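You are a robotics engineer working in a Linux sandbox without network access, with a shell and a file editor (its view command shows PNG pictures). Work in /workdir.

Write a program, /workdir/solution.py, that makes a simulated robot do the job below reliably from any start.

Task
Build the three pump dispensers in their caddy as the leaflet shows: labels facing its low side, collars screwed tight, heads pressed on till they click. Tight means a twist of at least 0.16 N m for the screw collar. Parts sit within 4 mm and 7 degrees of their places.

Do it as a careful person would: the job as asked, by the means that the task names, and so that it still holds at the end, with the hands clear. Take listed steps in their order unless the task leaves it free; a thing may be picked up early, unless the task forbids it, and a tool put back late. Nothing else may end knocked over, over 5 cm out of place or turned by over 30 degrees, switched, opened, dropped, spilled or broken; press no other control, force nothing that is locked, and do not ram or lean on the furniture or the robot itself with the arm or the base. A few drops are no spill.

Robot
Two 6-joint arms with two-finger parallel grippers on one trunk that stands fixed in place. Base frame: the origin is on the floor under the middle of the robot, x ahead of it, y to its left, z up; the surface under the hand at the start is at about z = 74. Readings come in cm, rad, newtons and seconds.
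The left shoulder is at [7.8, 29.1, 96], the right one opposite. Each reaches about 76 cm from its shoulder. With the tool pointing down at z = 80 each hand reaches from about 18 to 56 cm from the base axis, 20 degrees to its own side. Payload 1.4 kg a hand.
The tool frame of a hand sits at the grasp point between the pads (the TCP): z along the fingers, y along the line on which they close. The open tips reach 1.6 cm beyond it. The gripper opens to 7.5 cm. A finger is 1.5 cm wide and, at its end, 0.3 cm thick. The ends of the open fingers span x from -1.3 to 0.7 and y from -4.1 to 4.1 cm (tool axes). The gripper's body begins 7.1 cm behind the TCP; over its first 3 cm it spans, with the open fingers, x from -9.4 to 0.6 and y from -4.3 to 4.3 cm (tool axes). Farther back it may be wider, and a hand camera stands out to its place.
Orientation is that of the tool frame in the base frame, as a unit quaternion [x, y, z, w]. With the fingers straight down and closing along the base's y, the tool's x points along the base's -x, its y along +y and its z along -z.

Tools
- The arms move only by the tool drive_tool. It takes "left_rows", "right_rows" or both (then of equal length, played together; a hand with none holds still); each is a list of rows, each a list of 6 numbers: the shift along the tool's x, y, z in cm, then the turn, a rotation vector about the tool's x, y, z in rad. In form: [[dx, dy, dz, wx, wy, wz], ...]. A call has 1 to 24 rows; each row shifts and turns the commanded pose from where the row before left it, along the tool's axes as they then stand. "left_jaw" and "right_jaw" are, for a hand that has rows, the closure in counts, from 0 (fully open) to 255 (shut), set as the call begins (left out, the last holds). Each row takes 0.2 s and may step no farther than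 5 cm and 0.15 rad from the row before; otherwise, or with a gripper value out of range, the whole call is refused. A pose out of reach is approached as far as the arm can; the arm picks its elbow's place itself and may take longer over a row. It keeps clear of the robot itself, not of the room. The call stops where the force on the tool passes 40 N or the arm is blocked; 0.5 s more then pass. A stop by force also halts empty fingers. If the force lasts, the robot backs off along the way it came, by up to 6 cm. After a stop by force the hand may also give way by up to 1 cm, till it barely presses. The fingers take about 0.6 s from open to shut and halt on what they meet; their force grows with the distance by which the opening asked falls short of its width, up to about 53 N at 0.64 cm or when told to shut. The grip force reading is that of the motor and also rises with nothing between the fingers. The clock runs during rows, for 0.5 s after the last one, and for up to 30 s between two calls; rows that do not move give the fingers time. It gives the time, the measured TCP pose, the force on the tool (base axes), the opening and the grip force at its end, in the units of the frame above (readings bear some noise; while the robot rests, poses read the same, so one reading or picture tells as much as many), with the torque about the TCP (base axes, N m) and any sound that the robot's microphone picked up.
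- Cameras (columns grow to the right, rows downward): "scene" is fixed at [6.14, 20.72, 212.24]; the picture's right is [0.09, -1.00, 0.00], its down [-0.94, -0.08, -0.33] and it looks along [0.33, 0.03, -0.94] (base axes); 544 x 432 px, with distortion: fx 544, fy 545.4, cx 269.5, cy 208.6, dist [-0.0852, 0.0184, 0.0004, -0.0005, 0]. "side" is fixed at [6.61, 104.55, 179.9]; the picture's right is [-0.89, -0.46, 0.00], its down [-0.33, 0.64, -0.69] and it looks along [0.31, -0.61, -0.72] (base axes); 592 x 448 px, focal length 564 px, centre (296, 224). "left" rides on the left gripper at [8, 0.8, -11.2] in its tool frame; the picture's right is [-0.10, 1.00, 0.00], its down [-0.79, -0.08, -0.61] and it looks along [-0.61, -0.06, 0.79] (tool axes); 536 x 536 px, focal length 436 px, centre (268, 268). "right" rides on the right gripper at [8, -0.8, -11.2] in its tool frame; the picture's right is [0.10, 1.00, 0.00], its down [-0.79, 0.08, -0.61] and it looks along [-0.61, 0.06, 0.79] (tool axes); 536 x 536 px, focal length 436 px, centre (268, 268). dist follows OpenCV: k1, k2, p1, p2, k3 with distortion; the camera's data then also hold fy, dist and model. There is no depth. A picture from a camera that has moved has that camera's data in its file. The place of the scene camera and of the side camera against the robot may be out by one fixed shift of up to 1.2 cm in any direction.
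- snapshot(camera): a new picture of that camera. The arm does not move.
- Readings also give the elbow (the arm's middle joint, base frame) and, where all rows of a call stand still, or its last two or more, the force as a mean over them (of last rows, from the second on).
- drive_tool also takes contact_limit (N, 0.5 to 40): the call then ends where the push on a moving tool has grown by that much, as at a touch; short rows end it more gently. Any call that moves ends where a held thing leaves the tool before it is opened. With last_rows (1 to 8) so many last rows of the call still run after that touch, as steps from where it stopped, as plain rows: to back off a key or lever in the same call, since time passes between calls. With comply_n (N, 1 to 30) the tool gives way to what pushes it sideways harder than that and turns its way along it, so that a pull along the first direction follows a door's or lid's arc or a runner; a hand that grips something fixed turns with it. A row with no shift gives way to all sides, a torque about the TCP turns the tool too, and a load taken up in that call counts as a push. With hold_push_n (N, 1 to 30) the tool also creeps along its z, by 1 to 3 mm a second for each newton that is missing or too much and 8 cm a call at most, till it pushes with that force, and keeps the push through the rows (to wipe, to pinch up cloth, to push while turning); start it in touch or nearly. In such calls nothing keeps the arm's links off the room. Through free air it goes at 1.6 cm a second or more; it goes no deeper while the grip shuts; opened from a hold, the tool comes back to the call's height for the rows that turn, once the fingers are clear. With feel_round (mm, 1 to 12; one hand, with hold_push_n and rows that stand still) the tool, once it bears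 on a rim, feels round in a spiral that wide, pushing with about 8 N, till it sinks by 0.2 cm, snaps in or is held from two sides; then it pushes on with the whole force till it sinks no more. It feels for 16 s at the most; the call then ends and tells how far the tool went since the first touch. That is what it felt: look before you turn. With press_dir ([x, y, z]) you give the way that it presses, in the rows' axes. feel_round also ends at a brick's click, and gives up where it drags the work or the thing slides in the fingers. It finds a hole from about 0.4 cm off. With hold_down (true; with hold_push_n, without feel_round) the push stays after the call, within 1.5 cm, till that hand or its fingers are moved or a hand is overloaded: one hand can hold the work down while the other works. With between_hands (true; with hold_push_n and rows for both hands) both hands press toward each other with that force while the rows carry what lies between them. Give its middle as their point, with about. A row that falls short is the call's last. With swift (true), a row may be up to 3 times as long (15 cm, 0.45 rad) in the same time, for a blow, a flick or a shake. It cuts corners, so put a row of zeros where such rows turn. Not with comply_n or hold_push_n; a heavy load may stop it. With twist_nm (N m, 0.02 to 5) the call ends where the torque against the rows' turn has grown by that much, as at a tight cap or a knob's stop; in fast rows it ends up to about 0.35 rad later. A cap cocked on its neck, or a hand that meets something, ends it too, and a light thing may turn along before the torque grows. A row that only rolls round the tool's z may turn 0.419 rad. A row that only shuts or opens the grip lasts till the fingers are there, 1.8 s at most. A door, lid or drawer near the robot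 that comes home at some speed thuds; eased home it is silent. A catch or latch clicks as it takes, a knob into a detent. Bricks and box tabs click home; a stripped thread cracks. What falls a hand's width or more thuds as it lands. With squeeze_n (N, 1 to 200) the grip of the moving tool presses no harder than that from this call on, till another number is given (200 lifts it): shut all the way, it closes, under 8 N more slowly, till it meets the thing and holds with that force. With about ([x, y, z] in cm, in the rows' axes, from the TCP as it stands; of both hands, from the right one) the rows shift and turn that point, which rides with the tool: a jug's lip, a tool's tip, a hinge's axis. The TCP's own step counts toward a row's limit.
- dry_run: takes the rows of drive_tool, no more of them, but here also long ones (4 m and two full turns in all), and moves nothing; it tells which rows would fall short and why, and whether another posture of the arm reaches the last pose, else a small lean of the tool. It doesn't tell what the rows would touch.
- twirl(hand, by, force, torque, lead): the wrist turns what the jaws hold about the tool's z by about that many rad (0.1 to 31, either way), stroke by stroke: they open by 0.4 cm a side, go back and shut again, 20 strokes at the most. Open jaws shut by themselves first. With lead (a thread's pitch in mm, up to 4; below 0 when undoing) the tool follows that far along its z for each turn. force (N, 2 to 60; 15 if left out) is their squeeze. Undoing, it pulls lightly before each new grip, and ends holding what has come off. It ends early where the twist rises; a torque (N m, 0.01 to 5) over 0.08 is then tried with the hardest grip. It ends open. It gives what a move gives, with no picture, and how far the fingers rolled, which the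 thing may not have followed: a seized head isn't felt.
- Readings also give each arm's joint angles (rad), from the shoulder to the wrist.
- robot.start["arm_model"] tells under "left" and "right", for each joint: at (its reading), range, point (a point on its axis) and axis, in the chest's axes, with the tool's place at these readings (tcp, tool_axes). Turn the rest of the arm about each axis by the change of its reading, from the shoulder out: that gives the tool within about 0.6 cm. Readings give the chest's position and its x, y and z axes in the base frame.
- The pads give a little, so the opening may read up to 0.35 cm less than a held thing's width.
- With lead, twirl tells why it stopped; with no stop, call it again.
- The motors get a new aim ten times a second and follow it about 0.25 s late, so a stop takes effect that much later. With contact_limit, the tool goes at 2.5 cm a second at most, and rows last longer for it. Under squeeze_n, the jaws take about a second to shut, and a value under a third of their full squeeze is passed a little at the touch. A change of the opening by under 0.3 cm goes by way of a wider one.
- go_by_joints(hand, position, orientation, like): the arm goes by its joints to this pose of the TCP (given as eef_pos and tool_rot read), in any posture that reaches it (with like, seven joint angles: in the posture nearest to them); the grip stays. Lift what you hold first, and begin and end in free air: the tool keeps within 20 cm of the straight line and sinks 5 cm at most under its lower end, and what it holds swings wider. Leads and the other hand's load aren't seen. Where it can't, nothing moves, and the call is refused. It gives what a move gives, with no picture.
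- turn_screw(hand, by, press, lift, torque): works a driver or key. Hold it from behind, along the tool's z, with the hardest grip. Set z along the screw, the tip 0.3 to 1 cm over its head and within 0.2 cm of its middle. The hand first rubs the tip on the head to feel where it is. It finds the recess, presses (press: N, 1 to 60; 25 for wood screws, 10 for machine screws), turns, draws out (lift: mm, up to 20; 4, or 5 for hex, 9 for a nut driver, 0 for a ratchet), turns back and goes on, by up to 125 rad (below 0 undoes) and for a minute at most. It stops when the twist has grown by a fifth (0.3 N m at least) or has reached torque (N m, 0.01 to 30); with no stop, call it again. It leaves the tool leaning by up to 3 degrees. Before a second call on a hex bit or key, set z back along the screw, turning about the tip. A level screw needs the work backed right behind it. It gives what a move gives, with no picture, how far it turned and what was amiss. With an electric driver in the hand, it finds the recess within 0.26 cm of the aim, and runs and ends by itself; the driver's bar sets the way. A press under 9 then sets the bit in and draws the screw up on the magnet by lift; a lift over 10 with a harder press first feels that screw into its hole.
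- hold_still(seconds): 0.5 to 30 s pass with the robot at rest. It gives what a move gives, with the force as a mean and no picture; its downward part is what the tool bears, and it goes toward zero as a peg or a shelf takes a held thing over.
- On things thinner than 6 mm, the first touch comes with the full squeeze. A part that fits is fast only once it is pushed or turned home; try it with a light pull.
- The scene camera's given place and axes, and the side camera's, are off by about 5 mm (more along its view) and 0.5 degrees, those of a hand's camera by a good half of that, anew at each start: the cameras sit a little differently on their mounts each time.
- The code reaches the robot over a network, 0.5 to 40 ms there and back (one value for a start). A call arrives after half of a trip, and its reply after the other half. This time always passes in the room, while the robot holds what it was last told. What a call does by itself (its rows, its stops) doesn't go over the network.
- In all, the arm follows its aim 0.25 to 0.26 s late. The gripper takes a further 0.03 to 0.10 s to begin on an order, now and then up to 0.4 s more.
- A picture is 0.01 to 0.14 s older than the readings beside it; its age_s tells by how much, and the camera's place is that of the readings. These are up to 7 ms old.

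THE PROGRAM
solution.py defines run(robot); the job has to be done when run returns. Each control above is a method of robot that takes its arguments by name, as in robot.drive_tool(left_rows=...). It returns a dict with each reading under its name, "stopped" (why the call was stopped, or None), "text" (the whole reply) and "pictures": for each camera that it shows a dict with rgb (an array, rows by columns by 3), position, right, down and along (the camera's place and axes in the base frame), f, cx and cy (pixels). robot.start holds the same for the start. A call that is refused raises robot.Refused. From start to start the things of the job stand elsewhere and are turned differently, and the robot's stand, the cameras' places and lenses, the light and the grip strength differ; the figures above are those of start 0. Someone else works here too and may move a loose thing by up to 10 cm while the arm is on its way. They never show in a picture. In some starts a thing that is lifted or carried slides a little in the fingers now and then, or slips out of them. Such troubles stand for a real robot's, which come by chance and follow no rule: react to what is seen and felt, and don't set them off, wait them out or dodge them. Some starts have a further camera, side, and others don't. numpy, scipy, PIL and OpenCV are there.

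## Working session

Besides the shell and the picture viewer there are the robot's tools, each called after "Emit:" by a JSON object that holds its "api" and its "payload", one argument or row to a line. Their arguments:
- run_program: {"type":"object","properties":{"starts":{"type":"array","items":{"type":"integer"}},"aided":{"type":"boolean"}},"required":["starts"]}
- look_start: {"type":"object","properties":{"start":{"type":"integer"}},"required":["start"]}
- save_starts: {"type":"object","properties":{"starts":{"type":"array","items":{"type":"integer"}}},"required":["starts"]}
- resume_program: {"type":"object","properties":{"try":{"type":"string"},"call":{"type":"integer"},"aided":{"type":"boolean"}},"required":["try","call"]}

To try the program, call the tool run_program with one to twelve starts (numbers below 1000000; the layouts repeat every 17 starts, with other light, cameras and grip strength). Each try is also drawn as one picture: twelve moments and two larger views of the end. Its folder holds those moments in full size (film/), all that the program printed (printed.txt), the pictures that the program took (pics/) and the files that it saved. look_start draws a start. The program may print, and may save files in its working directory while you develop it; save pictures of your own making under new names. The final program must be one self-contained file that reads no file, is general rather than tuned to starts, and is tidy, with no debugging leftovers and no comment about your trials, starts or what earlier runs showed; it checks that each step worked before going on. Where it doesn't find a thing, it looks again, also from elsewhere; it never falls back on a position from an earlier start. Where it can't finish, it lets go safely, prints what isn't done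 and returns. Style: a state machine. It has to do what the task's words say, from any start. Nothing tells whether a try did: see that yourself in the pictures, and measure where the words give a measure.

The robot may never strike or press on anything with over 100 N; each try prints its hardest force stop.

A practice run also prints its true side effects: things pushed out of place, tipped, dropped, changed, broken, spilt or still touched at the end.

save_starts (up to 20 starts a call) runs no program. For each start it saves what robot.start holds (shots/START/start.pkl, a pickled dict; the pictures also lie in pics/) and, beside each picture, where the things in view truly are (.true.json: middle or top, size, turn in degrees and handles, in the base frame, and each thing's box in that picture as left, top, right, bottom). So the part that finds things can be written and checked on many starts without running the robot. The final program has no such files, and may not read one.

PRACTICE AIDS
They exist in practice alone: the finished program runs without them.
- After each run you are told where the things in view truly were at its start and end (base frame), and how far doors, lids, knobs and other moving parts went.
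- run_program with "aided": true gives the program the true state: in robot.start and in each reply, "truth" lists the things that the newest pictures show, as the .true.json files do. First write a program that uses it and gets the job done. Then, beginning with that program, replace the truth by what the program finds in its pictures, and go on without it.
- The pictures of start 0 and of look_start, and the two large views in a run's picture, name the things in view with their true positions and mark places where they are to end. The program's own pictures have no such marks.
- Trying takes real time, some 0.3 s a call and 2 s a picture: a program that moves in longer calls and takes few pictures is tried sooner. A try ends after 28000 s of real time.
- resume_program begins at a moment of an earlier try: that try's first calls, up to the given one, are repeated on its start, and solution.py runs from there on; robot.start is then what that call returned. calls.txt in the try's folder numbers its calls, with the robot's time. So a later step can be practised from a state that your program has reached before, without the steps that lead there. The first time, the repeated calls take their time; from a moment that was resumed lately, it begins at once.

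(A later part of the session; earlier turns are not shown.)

```bash
cd /workdir; ls; wc -l src/*.py dev/*.py tmp/*.py; cat mk.sh; ls runs
```

```text
dev
mk.sh
pics
runs
shots
solution.py
src
start0
tmp
   181 src/p1_geometry.py
   114 src/p2_shapes.py
   169 src/p3_vision.py
   209 src/p4_belief.py
   381 src/p5_world.py
   304 src/p6_motion.py
   137 src/p7_plans.py
   152 src/p8_task.py
    34 dev/ex1.py
    34 dev/ex2.py
     9 dev/ex3.py
    30 dev/ex4.py
    55 dev/ex_base.py
   107 dev/hooks.py
    40 dev/kin0.py
    90 dev/vis0.py
    43 dev/x1.py
    44 tmp/arm1.py
    39 tmp/arm2.py
    70 tmp/cal1.py
    47 tmp/cal2.py
     9 tmp/crop.py
   108 tmp/dims.py
    11 tmp/ed.py
    59 tmp/errfit.py
    51 tmp/fing.py
    17 tmp/geo.py
    10 tmp/lay.py
    32 tmp/lib.py
     8 tmp/logs.py
    16 tmp/mont.py
    13 tmp/plot.py
     6 tmp/rec.py
    10 tmp/rect.py
    23 tmp/serv.py
  1631 tmp/sol_mod.py
    18 tmp/stiff.py
    18 tmp/t_block.py
    13 tmp/t_cmap.py
    11 tmp/t_detect.py
    12 tmp/t_maps.py
    24 tmp/t_plan.py
    26 tmp/t_replay.py
    17 tmp/t_seal.py
  4432 total
#!/bin/bash
# usage: mk.sh [extra files]  -> development build
cd /workdir; cat src/p*.py dev/hooks.py "$@" > solution.py; python -m py_compile solution.py && rm -rf __pycache__
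002_start1
003_start0
004_start11
004_start12
004_start2
005_start19
006_start2
006_start5
007_start2
007_start5
008_start12
008_start13
009_start12
010_start12
011_start12
012_start12
```

```bash
cd /workdir; cat src/p1_geometry.py src/p2_shapes.py
```

```text
"""Builds three pump dispensers in their caddy.

One filter keeps the poses of the parts, the cameras and the errors of both arms, and every
picture refines it by fitting the known outlines of the parts. A state machine fetches the parts
in the leaflet's order, lines each one up by sight, seats it by feel and checks the result.

Lengths are in cm, angles in rad, forces in N and torques in N m.
"""
import itertools
import math
from typing import NamedTuple

import cv2
import numpy as np
from scipy.spatial import ConvexHull
from scipy.spatial.transform import Rotation

# ---------------------------------------------------------------------------------- geometry

TABLE = 74.0
EYE = np.eye(3)
UP = EYE[2]
norm = np.linalg.norm


class Setback(Exception):
    """A step did not work as planned."""


def ramp(x, zero, one):
    return np.clip((x - zero) / (one - zero), 0, 1)


def wrap(angle, period=2 * math.pi):
    return (angle + period / 2) % period - period / 2


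def cross_matrix(v):
    return np.array([[0, -v[2], v[1]], [v[2], 0, -v[0]], [-v[1], v[0], 0]])


def rotation(vector):
    return cv2.Rodrigues(np.array(vector, float))[0]


def rotvec(R):
    return Rotation.from_matrix(R).as_rotvec()


def turn(axis, angle):
    """Rotation about the x, y or z axis (0, 1, 2), for one angle or an array of them."""
    c, s = np.cos(angle), np.sin(angle)
    i, j = (axis + 1) % 3, (axis + 2) % 3
    R = np.zeros(np.shape(angle) + (3, 3))
    R[..., axis, axis] = 1
    R[..., i, i], R[..., i, j], R[..., j, i], R[..., j, j] = c, -s, s, c
    return R


def pose(R=EYE, p=(0, 0, 0)):
    """Homogeneous matrix, or an array of them."""
    T = np.zeros(max(R.shape[:-2], np.shape(p)[:-1], key=len) + (4, 4))
    T[..., :3, :3], T[..., :3, 3], T[..., 3, 3] = R, p, 1
    return T


def shift(p):
    return pose(EYE, p)


def standing(p, yaw=0.):
    return pose(turn(2, yaw), p)


def inverse(T):
    R = np.swapaxes(T[..., :3, :3], -1, -2)
    return pose(R, -(R @ T[..., :3, 3:])[..., 0])


def apply(T, points):
    return np.asarray(points) @ T[:3, :3].T + T[:3, 3]


def yaw_of(T):
    return math.atan2(T[1, 0] - T[0, 1], T[0, 0] + T[1, 1])


def lean_of(T):
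    return math.acos(min(1., T[2, 2]))


def blend(A, B, share):
    """The pose that lies a share of the straight way from A to B."""
    R = A[:3, :3] @ rotation(share * rotvec(A[:3, :3].T @ B[:3, :3]))
    return pose(R, A[:3, 3] + share * (B[:3, 3] - A[:3, 3]))


def gap(A, B):
    """Distance and angle between two poses."""
    cosine = (np.sum(A[:3, :3] * B[:3, :3]) - 1) / 2
    return norm(A[:3, 3] - B[:3, 3]), math.acos(max(-1., min(1., cosine)))


def tool_axes(heading, tilt, roll=0.):
    """Fingers that lean by tilt from straight down toward heading, rolled about themselves."""
    return turn(2, heading) @ turn(1, math.pi - tilt) @ turn(2, roll)


def grid(*axes):
    return [a.ravel() for a in np.meshgrid(*axes, indexing='ij')]


# -------------------------------------------------------------------------------- kinematics

SIDES = {'left': -1, 'right': 1}
SHOULDER, UPPER_ARM, FOREARM, ELBOW_OFFSET, WRIST = 2., 26.4, 24.5, 6., 7.4
HAND = np.array([4.4, 0, 16.65])
LOWEST = np.array([-2.583, -1.535, .035, -1.535, .035, -2.059])
HIGHEST = np.array([3.019, 2.059, 3.054, 1.535, 3.106, 2.059])
STIFFNESS = np.array([80., 80, 80, 10, 10, 10])
FRICTION = np.array([6, 17, 16, 15, 12, 10]) * 1e-3


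def base_of(sign):
    return np.array([6., -30 * sign, 96])


def links(sign, q):
    """Axes and origins of the six links, and the TCP, for joint angles of shape (..., 6)."""
    q = np.moveaxis(q, -1, 0)
    R = [turn(2, sign * q[0])]
    R += [R[0] @ turn(1, pitch) for pitch in np.cumsum(q[1:4], axis=0)]
    R.append(R[3] @ turn(0, sign * (q[4] - math.pi / 2)))
    R.append(R[4] @ turn(2, sign * q[5]))
    steps = ((SHOULDER, 0, 0), (0, 0, UPPER_ARM), (-ELBOW_OFFSET, 0, FOREARM), (0, 0, WRIST),
             (0, 0, 0), HAND)
    p = [base_of(sign) + 0 * R[0][..., 0]]
    for axes, step in zip(R, steps):
        p.append(p[-1] + axes @ np.array(step, float))
    return R, p


def forward(sign, q):
    R, p = links(sign, q)
    return pose(R[5], p[6])


def backward(sign, T):
    """Joint angles for tool poses of shape (..., 4, 4); NaN where the arm is too short."""
    x, y, z = np.moveaxis(T[..., :3, 3] - T[..., :3, :3] @ HAND - base_of(sign), -1, 0)
    heading = np.arctan2(y, x)
    R = turn(2, -heading) @ T[..., :3, :3]
    pitch = np.arctan2(R[..., 0, 2], R[..., 2, 2]) % (2 * math.pi)
    R = turn(1, -pitch) @ R
    swing = np.arctan2(-R[..., 1, 2], R[..., 2, 2])
    R = turn(0, -swing) @ R
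    out, up = np.hypot(x, y) - SHOULDER - WRIST * np.sin(pitch), z - WRIST * np.cos(pitch)
    lower = math.hypot(FOREARM, ELBOW_OFFSET)
    cosine = (out ** 2 + up ** 2 - UPPER_ARM ** 2 - lower ** 2) / (2 * UPPER_ARM * lower)
    bend = np.arccos(np.where(abs(cosine) <= 1, cosine, np.nan))
    lift = np.arctan2(out, up) - np.arctan2(lower * np.sin(bend), UPPER_ARM + lower * cosine)
    elbow = bend + math.atan2(ELBOW_OFFSET, FOREARM)
    return np.stack([sign * heading, lift, elbow, pitch - lift - elbow, sign * swing + math.pi / 2,
                     sign * np.arctan2(R[..., 1, 0], R[..., 0, 0])], -1)


def joint_axes(sign, R):
    return np.array([sign * UP, R[1][:, 1], R[2][:, 1], R[3][:, 1], sign * R[4][:, 0],
                     sign * R[5][:, 2]])


def weight_torques(sign, q):
    """Torque of the arm's own weight about each joint."""
    R, p = links(sign, q)
    middles = np.array([p[0], (p[1] + p[2]) / 2, (p[2] + p[3]) / 2, (p[3] + p[4]) / 2,
                        p[4] + 2 * R[5][:, 2], p[4] + R[5] @ [.5, 0, 7.5]])
    weights = np.array([0, 1.3, 1., .45, .4, .6]) * .0981
    levers = np.array([weights[j:] @ (middles[j:] - p[j]) for j in range(6)])
    return np.sum(np.cross(UP, levers) * joint_axes(sign, R), 1)


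# ------------------------------------------------------------------------------------ shapes

def ring(z, half, corner=None):
    """A circle, or a square with round corners, at height z."""
    a = (np.arange(40) + .5) * math.pi / 20
    corner = half if corner is None else corner
    around = np.c_[np.cos(a), np.sin(a)]
    return np.c_[(half - corner) * np.sign(around) + corner * around, np.full(40, float(z))]


def loft(*rings):
    return np.vstack([ring(*r) for r in rings])


def box(x0, x1, y0, y1, z0, z1):
    return np.array(list(itertools.product((x0, x1), (y0, y1), (z0, z1))), float)


def prism(half, profile):
    """A profile in y and z, drawn out along x."""
    return np.array([(x, y, z) for x in (-half, half) for y, z in profile], float)


class Piece:
    """A convex solid."""

    def __init__(self, points):
        self.points = points
        self.planes = np.unique(np.round(ConvexHull(points).equations, 5), axis=0)
        self.middle = (points.min(0) + points.max(0)) / 2
        self.half = np.ptp(points, axis=0) / 2
        self.radius = norm(points - self.middle, axis=1).max()
        spare = norm(self.half[:2]) - norm((points - self.middle)[:, :2], axis=1).max()
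        self.corner = min(spare / (math.sqrt(2) - 1), *self.half[:2])

    def hit(self, origin, rays, grow=0.):
        """Multiple of each ray at which it enters the solid, or infinity."""
        entry = np.full(len(rays), np.inf)
        to = self.middle - origin
        miss = to @ to - (rays @ to) ** 2 / np.einsum('ij,ij->i', rays, rays)
        near = np.flatnonzero(miss < (self.radius + grow) ** 2)
        if len(near):
            rate = rays[near] @ self.planes[:, :3].T + 1e-12
            cut = (grow - self.planes[:, :3] @ origin - self.planes[:, 3]) / rate
            first = np.where(rate < 0, cut, -np.inf).max(1)
            last = np.where(rate > 0, cut, np.inf).min(1)
            entry[near] = np.where((first < last) & (last > 0), first, np.inf)
        return entry

    def distance(self, points):
        """Distance of points from the solid's bounding box, with its upright edges rounded."""
        d = abs(points - self.middle) - self.half
        x, y, z = d[:, 0] + self.corner, d[:, 1] + self.corner, d[:, 2]
        side = np.hypot(np.maximum(x, 0), np.maximum(y, 0)) + np.minimum(np.maximum(x, y), 0)
        side -= self.corner
        return np.hypot(np.maximum(side, 0), np.maximum(z, 0)) + np.minimum(np.maximum(side, z), 0)


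class Shape:
    """Convex pieces of one colour. The outline repeats after a turn by period (0: it is round)."""

    def __init__(self, colour, solids, period=0., blocks=None):
        self.colour, self.period = colour, period
        self.pieces = [Piece(s) for s in solids]
        self.blocks = self.pieces if blocks is None else [Piece(b) for b in blocks]
        points = np.vstack(solids)
        self.middle = (points.min(0) + points.max(0)) / 2
        self.radius = norm(points - self.middle, axis=1).max()
        self.height = points[:, 2].max()


def finger_shape(side):
    sections = ((1.44, .55, 1.46, -.22, .01, .26), (1.34, .56, 1.42, -.56, .01, .3),
                (-1.28, .57, .02, -1.85, .01, .755), (-5.62, .6, -4.22, -5.64, .27, 2.54),
                (-7., .6, -7., -9., .27, 2.8))
    rings = [np.array([(x0, inner, z0), (x0, outer, z0), (x1, inner, z1), (x1, inner + .25, z1)])
             * (1, side, 1) for z0, x0, z1, x1, inner, outer in sections]
    return Shape('dark', [np.vstack(rings[:3]), np.vstack(rings[2:4]), np.vstack(rings[3:])])


COLOURS = ('green', 'brown', 'blue')
POCKETS = (-8., 0., 8.)
RACK_HOLES = (-6., 0., 6.)
CADDY_FLOOR, BOTTLE_TOP, RACK_TOP, PUMP_TIP = 1.2, 12.2, 12., -11.15
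BOTTLE = [loft((0, 2.32, 1.), (.2, 2.51, 1.14), (9.2, 2.51, 1.14), (9.55, 2.36, 1.1), (10.4, 1.1)),
          loft((10.3, 1.21), (12.1, 1.21), (12.15, 1.17))]
SHAPES = {
    **{colour: Shape(colour, BOTTLE, math.pi / 2) for colour in COLOURS},
    'seal': Shape('orange', [loft((0, .9), (.8, .9)), loft((.8, 1.21), (1.2, 1.21), (1.25, 1.15))]),
    'pump': Shape('white', [loft((PUMP_TIP, .26), (-3.8, .26)),
                            loft((-3.9, .26), (-3, .6), (0, .6)), loft((0, 1.19), (.18, 1.19)),
                            loft((.1, .745), (1.87, .745), (1.97, .65)),
                            loft((1.9, .335), (3.9, .335), (3.95, .29))]),
    'collar': Shape('dark', [loft((0, 1.59), (2.07, 1.59), (2.2, 1.46))]),
    'head': Shape('dark', [loft((0, 1.08), (.95, 1.08)),
                           loft((.9, 1.08), (1.73, 1.245), (2., 1.245), (2.1, 1.17)),
                           box(-.35, .35, -3.7, -1, 1.4, 1.92),
                           prism(.35, ((-3.6, 1.4), (-3.7, 1.92), (-4.34, 1.4), (-4.1, 1.3)))],
                  2 * math.pi),
    'caddy': Shape('wood', [box(-11.7, 11.7, -3.53, 2.9, 0, 3.92),
                            prism(11.7, ((2.7, 0), (3.53, 0), (3.53, 6.15), (2.95, 6.15),
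                                         (2.7, 5.85)))], 2 * math.pi),
    'rack': Shape('rack', [box(-10, 10, -1.98, 1.98, 10.75, 11.97),
                           box(-10, -8.8, -1.98, 1.98, 0, 10.85), box(8.8, 10, -1.98, 1.98, 0, 10.85),
                           box(-10, 10, -3.42, 3.42, 0, .38)], math.pi),
    'leaflet': Shape('paper', [prism(21.2, ((0, 0), (15.3, 26), (15.6, 26), (.4, 0)))], 2 * math.pi,
                     [box(-22, 22, 2.5 * k - .5, 20, 0, 4.33 * k + 4.33) for k in range(6)]),
}
FINGERS = {side: finger_shape(side) for side in (1, -1)}
PALM = Shape('dark', [box(-9.4, .6, -4.8, 4.8, -10, -6.7), loft((-21, 3), (-9, 3)) - (4.4, 0, 0)])
LENS = Shape('dark', [box(6.9, 11.2, -2.5, 2.5, -14, -10), box(-2, 8, -1.3, 1.3, -14, -10.5)])
TRUNK = Shape('dark', [box(-7.5, 16.7, -42.5, 42.5, 81, 89.5), loft((89, 4.5), (160, 4.5))])
```

```bash
cd /workdir; cat src/p3_vision.py src/p4_belief.py
```

```text
# ------------------------------------------------------------------------------------ vision

class View:
    """A camera's lens at a pose whose axes are the picture's right, down and along."""

    def __init__(self, picture, T):
        self.R, self.p = T[:3, :3], T[:3, 3]
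        self.focal = np.array([picture['f'], picture.get('fy', picture['f'])])
        self.centre = np.array([picture['cx'], picture['cy']]) - .5
        self.distortion = picture.get('dist')
        self.size = np.array(picture['rgb'].shape[1::-1])

    def distort(self, xy):
        if self.distortion is None:
            return xy
        k1, k2, p1, p2, k3 = self.distortion
        x, y = xy[..., 0], xy[..., 1]
        r = np.minimum(x * x + y * y, 1.)
        gain = 1 + r * (k1 + r * (k2 + r * k3))
        return np.stack([x * gain + 2 * p1 * x * y + p2 * (r + 2 * x * x),
                         y * gain + p1 * (r + 2 * y * y) + 2 * p2 * x * y], -1)

    def project(self, points):
        q = (points - self.p) @ self.R
        return self.distort(q[..., :2] / np.maximum(q[..., 2:], .05)) * self.focal + self.centre

    def depth(self, points):
        return (points - self.p) @ self.R[:, 2]

    def scale(self, point):
        """Pixels for each cm at that point."""
        return self.focal[0] / max(self.depth(point), 2.)

    def inside(self, pixels, border=4):
        return np.all((pixels > border) & (pixels < self.size - 1 - border), -1)

    def on_level(self, pixels, z):
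        """Where the rays of these pixels meet the level z; far off if they don't."""
        seen = (np.asarray(pixels, float) - self.centre) / self.focal
        xy = seen
        for _ in range(4):
            xy = xy + seen - self.distort(xy)
        rays = xy @ self.R[:, :2].T + self.R[:, 2]
        reach = (z - self.p[2]) / (rays[..., 2:] + 1e-9)
        return self.p + rays * np.where(reach > 0, reach, 1e3)

    def slopes(self, points, normals):
        """How fast the pixels of points move along their normals with a twist of the points."""
        moved = self.project(points + .01 * EYE[:, None]) - self.project(points)
        pull = np.einsum('kij,ij->ik', moved, normals) / .01
        return np.c_[pull, np.cross(points, pull)]


def outline(shape, T, view, spacing=2.5):
    """Points on a shape's outline, in its own frame, and their outward normals in the picture."""
    points, normals = [np.zeros((0, 3))], [np.zeros((0, 2))]
    eye = apply(inverse(T), view.p)
    for piece in shape.pieces:
        corners = apply(T, piece.points)
        if view.depth(corners).min() < .5:
            continue
        pixels = view.project(corners)
        start = cv2.convexHull(pixels.astype(np.float32), returnPoints=False).ravel()
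        end = np.roll(start, -1)
        edges = pixels[end] - pixels[start]
        lengths = norm(edges, axis=1) + 1e-9
        way = np.r_[0, np.cumsum(lengths)]
        count = int(np.clip(way[-1] / spacing, 8, 240))
        at = (np.arange(count) + .5) * way[-1] / count
        k = np.searchsorted(way, at) - 1
        share = ((at - way[k]) / lengths[k])[:, None]
        found = piece.points[start[k]] * (1 - share) + piece.points[end[k]] * share
        free = np.ones(count, bool)
        for other in shape.pieces:
            if other is not piece:
                free &= np.isinf(other.hit(eye, found - eye, .02))
        points.append(found[free])
        normals.append((edges[k, ::-1] * (1, -1) / lengths[k, None])[free])
    return np.vstack(points), np.vstack(normals)


def sample(image, pixels):
    pixels = np.asarray(pixels, np.float32)
    flat = pixels.reshape(-1, pixels.shape[-2], 2)
    values = cv2.remap(image, flat, None, cv2.INTER_LINEAR, borderMode=cv2.BORDER_REPLICATE)
    return values.reshape(pixels.shape[:-1] + image.shape[2:])


def commonest_colour(pixels):
    """The colour that most of the brighter pixels share."""
    logs = np.log(pixels + 1.)
    logs = logs[logs.mean(1) > np.percentile(logs.mean(1), 80) - .6]
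    hues = np.diff(logs, axis=1)
    trials = hues[::max(1, len(hues) // 80)]
    close = norm(trials[:, None] - hues, axis=2) < .03
    return np.exp(np.median(logs[close[close.sum(1).argmax()]], axis=0)) - 1


class Photo:
    """A picture, balanced so that the table is grey, and its maps of the parts' colours."""

    def __init__(self, rgb, table_colour):
        self.image = rgb.astype(np.float32) / np.float32(table_colour)
        r, g, b = cv2.split(cv2.GaussianBlur(self.image, (0, 0), .6))
        total = r + g + b + .1
        self.light, self.red, self.yellow = (r + g + b) / 3, (r - g) / total, (g - b) / total
        self.maps = {}

    def map(self, colour):
        if colour not in self.maps:
            self.maps[colour] = self.likeness(colour).astype(np.float32)
        return self.maps[colour]

    def likeness(self, colour):
        light, red, yellow = self.light, self.red, self.yellow
        if colour == 'orange':
            return ramp(red, .07, .17) * ramp(red - 1.15 * yellow, -.01, .03)
        if colour == 'brown':
            return ramp(red, .03, .09) * ramp(red - 1.15 * yellow, -.03, .01) * ramp(light, .8, .55)
        if colour == 'wood':
            return (ramp(yellow, .02, .055) * ramp(yellow - 1.05 * red, -.01, .01)
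                    * ramp(red, 0, .02))
        if colour == 'rack':
            return ramp(red, .04, .09) * ramp(red - .7 * yellow, -.01, .015)
        if colour == 'green':
            return ramp(red, -.04, -.1) * ramp(yellow, -.05, 0)
        if colour == 'blue':
            return ramp(yellow, -.06, -.13) * ramp(red, -.01, -.05)
        if colour == 'dark':
            return ramp(light, .75, .4) * ramp(np.hypot(red, yellow + .015), .11, .06)
        if colour == 'table':
            return ramp(light, .4, .6) * ramp(np.hypot(red, yellow), .04, .02) * (1 - self.map('paper'))
        if colour == 'paper':
            return ramp(light, .6, .8) * ramp(red + yellow, -.01, -.025)
        return (ramp(light, .4, .6) * ramp(red + yellow, 0, -.03)
                * ramp(np.hypot(red, yellow + .02), .09, .05))

    def edges(self, colour, pixels, normals, reach):
        """Offset along each normal to where the colour ends, and how clear that edge is."""
        steps = np.arange(-int(2 * reach) - 8, int(2 * reach) + 9) / 2
        lines = pixels[:, None] + steps[:, None] * normals[:, None]
        aside = normals[:, None, ::-1] * (-.6, .6)
        colours = (sample(self.image, lines + aside) + sample(self.image, lines - aside)) / 2
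        sums = np.cumsum(sample(self.map(colour), lines), 1)
        at = np.arange(8, len(steps) - 8)
        drop = (sums[:, at - 2] - sums[:, at - 7] - sums[:, at + 6] + sums[:, at + 1]) / 5
        contrast = norm(colours[:, at + 1] - colours[:, at - 1], axis=2)
        best = (np.maximum(drop, 0) * contrast * (1 - .4 * (steps[at] / (reach + 1)) ** 2)).argmax(1)
        row = np.arange(len(pixels))
        near = at[best, None] + np.arange(-3, 4)
        change = colours[row, near[:, -1]] - colours[row, near[:, 0]]
        slope = colours[row[:, None], near + 1] - colours[row[:, None], near - 1]
        mass = np.maximum(np.einsum('ijk,ik->ij', slope, change), 0) ** 2 + 1e-15
        clear = ramp(drop[row, best], .15, .45) * ramp(contrast[row, best], .02, .08)
        return (mass * steps[near]).sum(1) / mass.sum(1), clear

    def search(self, colour, pixels, normals, window, blocked):
        """Shifts of an outline within a window, and how well it borders the colour at each."""
        step = max(1., window / 14)
        shifts = np.c_[tuple(grid(*[np.arange(-int(window / step), int(window / step) + 1)] * 2))]
        every = 1 + len(pixels) // 100
        lines = pixels[::every] + step * shifts[:, None]
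        reach = normals[::every] * (.5 + step)
        inner, outer = (sample(self.map(colour), lines + k * reach) for k in (-1, 1))
        usable = 1 - sample(blocked, lines)
        score = ((inner - outer) * usable).sum(1) / np.maximum(usable.sum(1), .7 * usable.shape[1])
        return step * shifts, score


# ------------------------------------------------------------------------------------ belief

def spread(level, height, lean, yaw):
    return np.array([level, level, height, lean, lean, yaw])


class Belief:
    """Mean and covariance of all that is uncertain."""

    def __init__(self):
        self.x, self.P = np.zeros(0), np.zeros((0, 0))

    def allot(self, deviations, means=0.):
        cells = slice(len(self.x), len(self.x) + len(deviations))
        self.x, self.P = np.pad(self.x, (0, len(deviations))), np.pad(self.P, (0, len(deviations)))
        self.fade(cells, 0., deviations)
        self.x[cells] = means
        return cells

    def fade(self, cells, kept, deviations):
        """Keeps a share of what is known of these cells and adds new doubt."""
        self.x[cells] *= kept
        self.P[cells] *= kept
        self.P[:, cells] *= kept
        self.P[cells, cells] += np.diag(np.square(deviations))


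class Evidence:
    """Errors measured along rows of twists, each group with the Jacobian of its twist."""

    def __init__(self, groups):
        self.J = np.vstack([J for J, _, _, _ in groups])
        self.M = np.zeros((len(self.J),) * 2)
        self.b = np.zeros(len(self.J))
        for k, (_, rows, errors, weights) in enumerate(groups):
            at = slice(6 * k, 6 * k + 6)
            self.M[at, at], self.b[at] = (rows.T * weights) @ rows, rows.T @ (weights * errors)

    def fuse(self, mean, P, around):
        """Kalman update of mean and P by evidence that was gathered at the state around."""
        PJ = P @ self.J.T
        gain = np.linalg.solve(np.eye(len(self.b)) + self.J @ PJ @ self.M, PJ.T).T
        P = P - gain @ self.M @ PJ.T
        return mean + gain @ (self.b + self.M @ self.J @ (around - mean)), (P + P.T) / 2


def twist_rows(axes, origin):
    """Twists about the base's origin of shifts along, and turns about, axes at an origin."""
    rows = np.zeros((6, 6))
    rows[:3, :3], rows[:3, 3:], rows[3:, 3:] = axes, cross_matrix(origin) @ axes, axes
    return rows


class Node:
    """A frame with an uncertain pose on a parent frame, or on the base."""

    def __init__(self, belief, parent=None, T=np.eye(4), deviations=np.zeros(6)):
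        self.belief, self.cells = belief, belief.allot(deviations)
        self.parent, self.anchor = parent, T

    def put(self, parent, T, deviations):
        self.parent, self.anchor = parent, T
        self.belief.fade(self.cells, 0., deviations)

    def loosen(self, deviations):
        self.belief.fade(self.cells, 1., deviations)

    def local(self, x=None):
        error = (self.belief.x if x is None else x)[self.cells]
        return pose(rotation(error[3:]) @ self.anchor[:3, :3], self.anchor[:3, 3] + error[:3])

    def frame(self, x):
        """Pose in the base frame, and the Jacobian of its twist."""
        above, J = self.parent.frame(x) if self.parent else (np.eye(4), np.zeros((6, len(x))))
        T, J = above @ self.local(x), J.copy()
        J[:, self.cells] = twist_rows(above[:3, :3], T[:3, 3])
        return T, J

    def at(self, x):
        return self.parent.at(x) @ self.local(x) if self.parent else self.local(x)

    @property
    def T(self):
        return self.at(self.belief.x)

    @property
    def p(self):
        return self.T[:3, 3]

    def root(self):
        return self.parent.root() if self.parent else self


class Thing(Node):
    """Something that can be seen, hide other things and be in the way."""

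    def __init__(self, belief, kind, shape=None):
        super().__init__(belief)
        self.kind, self.shape = kind, shape or SHAPES[kind]
        self.located = self.doubted = self.fitted = False
        self.quality = 0.

    def put(self, parent, T, deviations):
        super().put(parent, T, deviations)
        self.located, self.doubted = True, False

    def attach(self, parent, deviations):
        """Changes the parent and leaves the thing where it is."""
        self.put(parent, inverse(parent.T) @ self.T if parent else self.T, deviations)


class Tool:
    """The true pose of a hand: its joints' readings and a learnt model of their errors."""

    MIDDLE = np.array([.5, .3, 1.5, 1.1, 1.57, 0])
    DRIFT = np.array([1.5, 1.5, 1.5, 2., 2., 2.5]) * 1e-3
    # Means and deviations in mrad: offset, gain, bow, sag, backlash and wind-up of each joint.
    MEANS = np.array([[0] * 6, [0] * 6, [0] * 6, [0, .8, 1.1, 8, 20, 0], [0, 0, 0, 1.8, .6, 0],
                      [-2.5, -.7, -.2, -1, -1.8, -1.8]])
    DEVIATIONS = np.array([[12, 12, 12, 40, 40, 50], [7] * 6, [7] * 6, [0, 2, 3, 8, 8, 8],
                           [0, 0, 1, 1.5, 1.5, 1.5], [1] * 6])

    def __init__(self, belief, side):
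        self.belief, self.side, self.sign = belief, side, SIDES[side]
        self.cells = belief.allot(self.DEVIATIONS.ravel() * 1e-3, self.MEANS.ravel() * 1e-3)
        self.drift = belief.allot(self.DRIFT)
        self.base = Node(belief, None, pose(turn(1, -.012), base_of(self.sign)),
                         np.array([.7, .5, .5, .008, .01, .008]))
        self.fingers = {side: Thing(belief, 'finger', FINGERS[side]) for side in FINGERS}
        self.palm, self.lens = Thing(belief, 'palm', PALM), Thing(belief, 'lens', LENS)
        for body in (self.palm, self.lens):
            body.put(self, np.eye(4), np.zeros(6))
        self.q = self.opening = self.terms = self.cache = self.balls = None

    def update(self, q, lag, opening):
        if self.q is not None:
            kept = math.exp(-norm(q - self.q) / .8)
            self.belief.fade(self.drift, kept, self.DRIFT * math.sqrt(1 - kept ** 2))
        self.q, self.opening, self.cache = q, opening, None
        strain = lag - np.clip(lag, -1.3 * FRICTION, 1.3 * FRICTION)
        load = weight_torques(self.sign, q) - STIFFNESS * strain
        self.terms = np.array([np.ones(6), np.sin(q - self.MIDDLE), 1 - np.cos(q - self.MIDDLE),
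                               load, np.tanh(load / [1, .1, .1, .05, .03, .01]),
                               np.tanh(lag / .006)])
        self.balls = self.arm_balls(q)
        for side, finger in self.fingers.items():
            finger.put(self, shift((0, side * opening / 2, 0)), np.array([0, .008, 0, 0, 0, 0]))

    def errors(self, x):
        """The joints' errors at this posture, and what carries the ideal arm onto the true one."""
        offsets = (x[self.cells].reshape(6, 6) * self.terms).sum(0) + x[self.drift]
        return offsets, self.base.local(x) @ shift(-base_of(self.sign))

    def frame(self, x):
        key = x[self.cells.start:self.base.cells.stop].tobytes()
        if self.cache is None or self.cache[0] != key:
            offsets, carry = self.errors(x)
            R, p = links(self.sign, self.q + offsets)
            axes = joint_axes(self.sign, R) @ carry[:3, :3].T
            twists = np.c_[np.cross(apply(carry, p[:6]), axes), axes].T
            J = self.base.frame(x)[1]
            J[:, self.drift] = twists
            J[:, self.cells] = np.hstack([twists * term for term in self.terms])
            self.cache = key, carry @ pose(R[5], p[6]), J
        return self.cache[1:]

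    def at(self, x):
        return self.frame(x)[0]

    @property
    def T(self):
        return self.at(self.belief.x)

    def root(self):
        return self

    def twists(self, point):
        """Shift of a point on the hand, and its turn, for each joint: 6 by 6."""
        J = self.frame(self.belief.x)[1][:, self.drift]
        return np.vstack([J[:3] - cross_matrix(point) @ J[3:], J[3:]])

    def doubt(self):
        """How far the TCP may be from where it is thought to be."""
        T, J = self.frame(self.belief.x)
        J = J[:3] - cross_matrix(T[:3, 3]) @ J[3:]
        return math.sqrt(np.trace(J @ self.belief.P @ J.T) / 3)

    def pose_at(self, q):
        offsets, carry = self.errors(self.belief.x)
        return carry @ forward(self.sign, q + offsets)

    def joints_for(self, T):
        offsets, carry = self.errors(self.belief.x)
        return backward(self.sign, inverse(carry) @ T) - offsets

    def arm_balls(self, q):
        """Centres (..., n, 3) and radii of balls that cover the arm up to the wrist."""
        offsets, carry = self.errors(self.belief.x)
        R, p = links(self.sign, q + offsets)
        knee = p[2] + R[2] @ np.array([-ELBOW_OFFSET, 0, 0])
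        balls = [(p[1] + share * (p[2] - p[1]), 4.2) for share in (0, .25, .5, .75)]
        balls += [(p[2], 5.), (knee + 1.5 * R[2][..., 2], 4.8)]
        balls += [(knee + share * (p[3] - knee), 3.4) for share in (.3, .5, .7, .85)]
        balls += [(p[3], 4.), (p[4] - 6 * R[3][..., 0], 4.2), (p[4] - 4 * R[3][..., 0]
                                                               - 4 * R[3][..., 2], 3.)]
        centres = np.stack([centre for centre, _ in balls], -2)
        return apply(carry, centres), np.array([radius for _, radius in balls])
```

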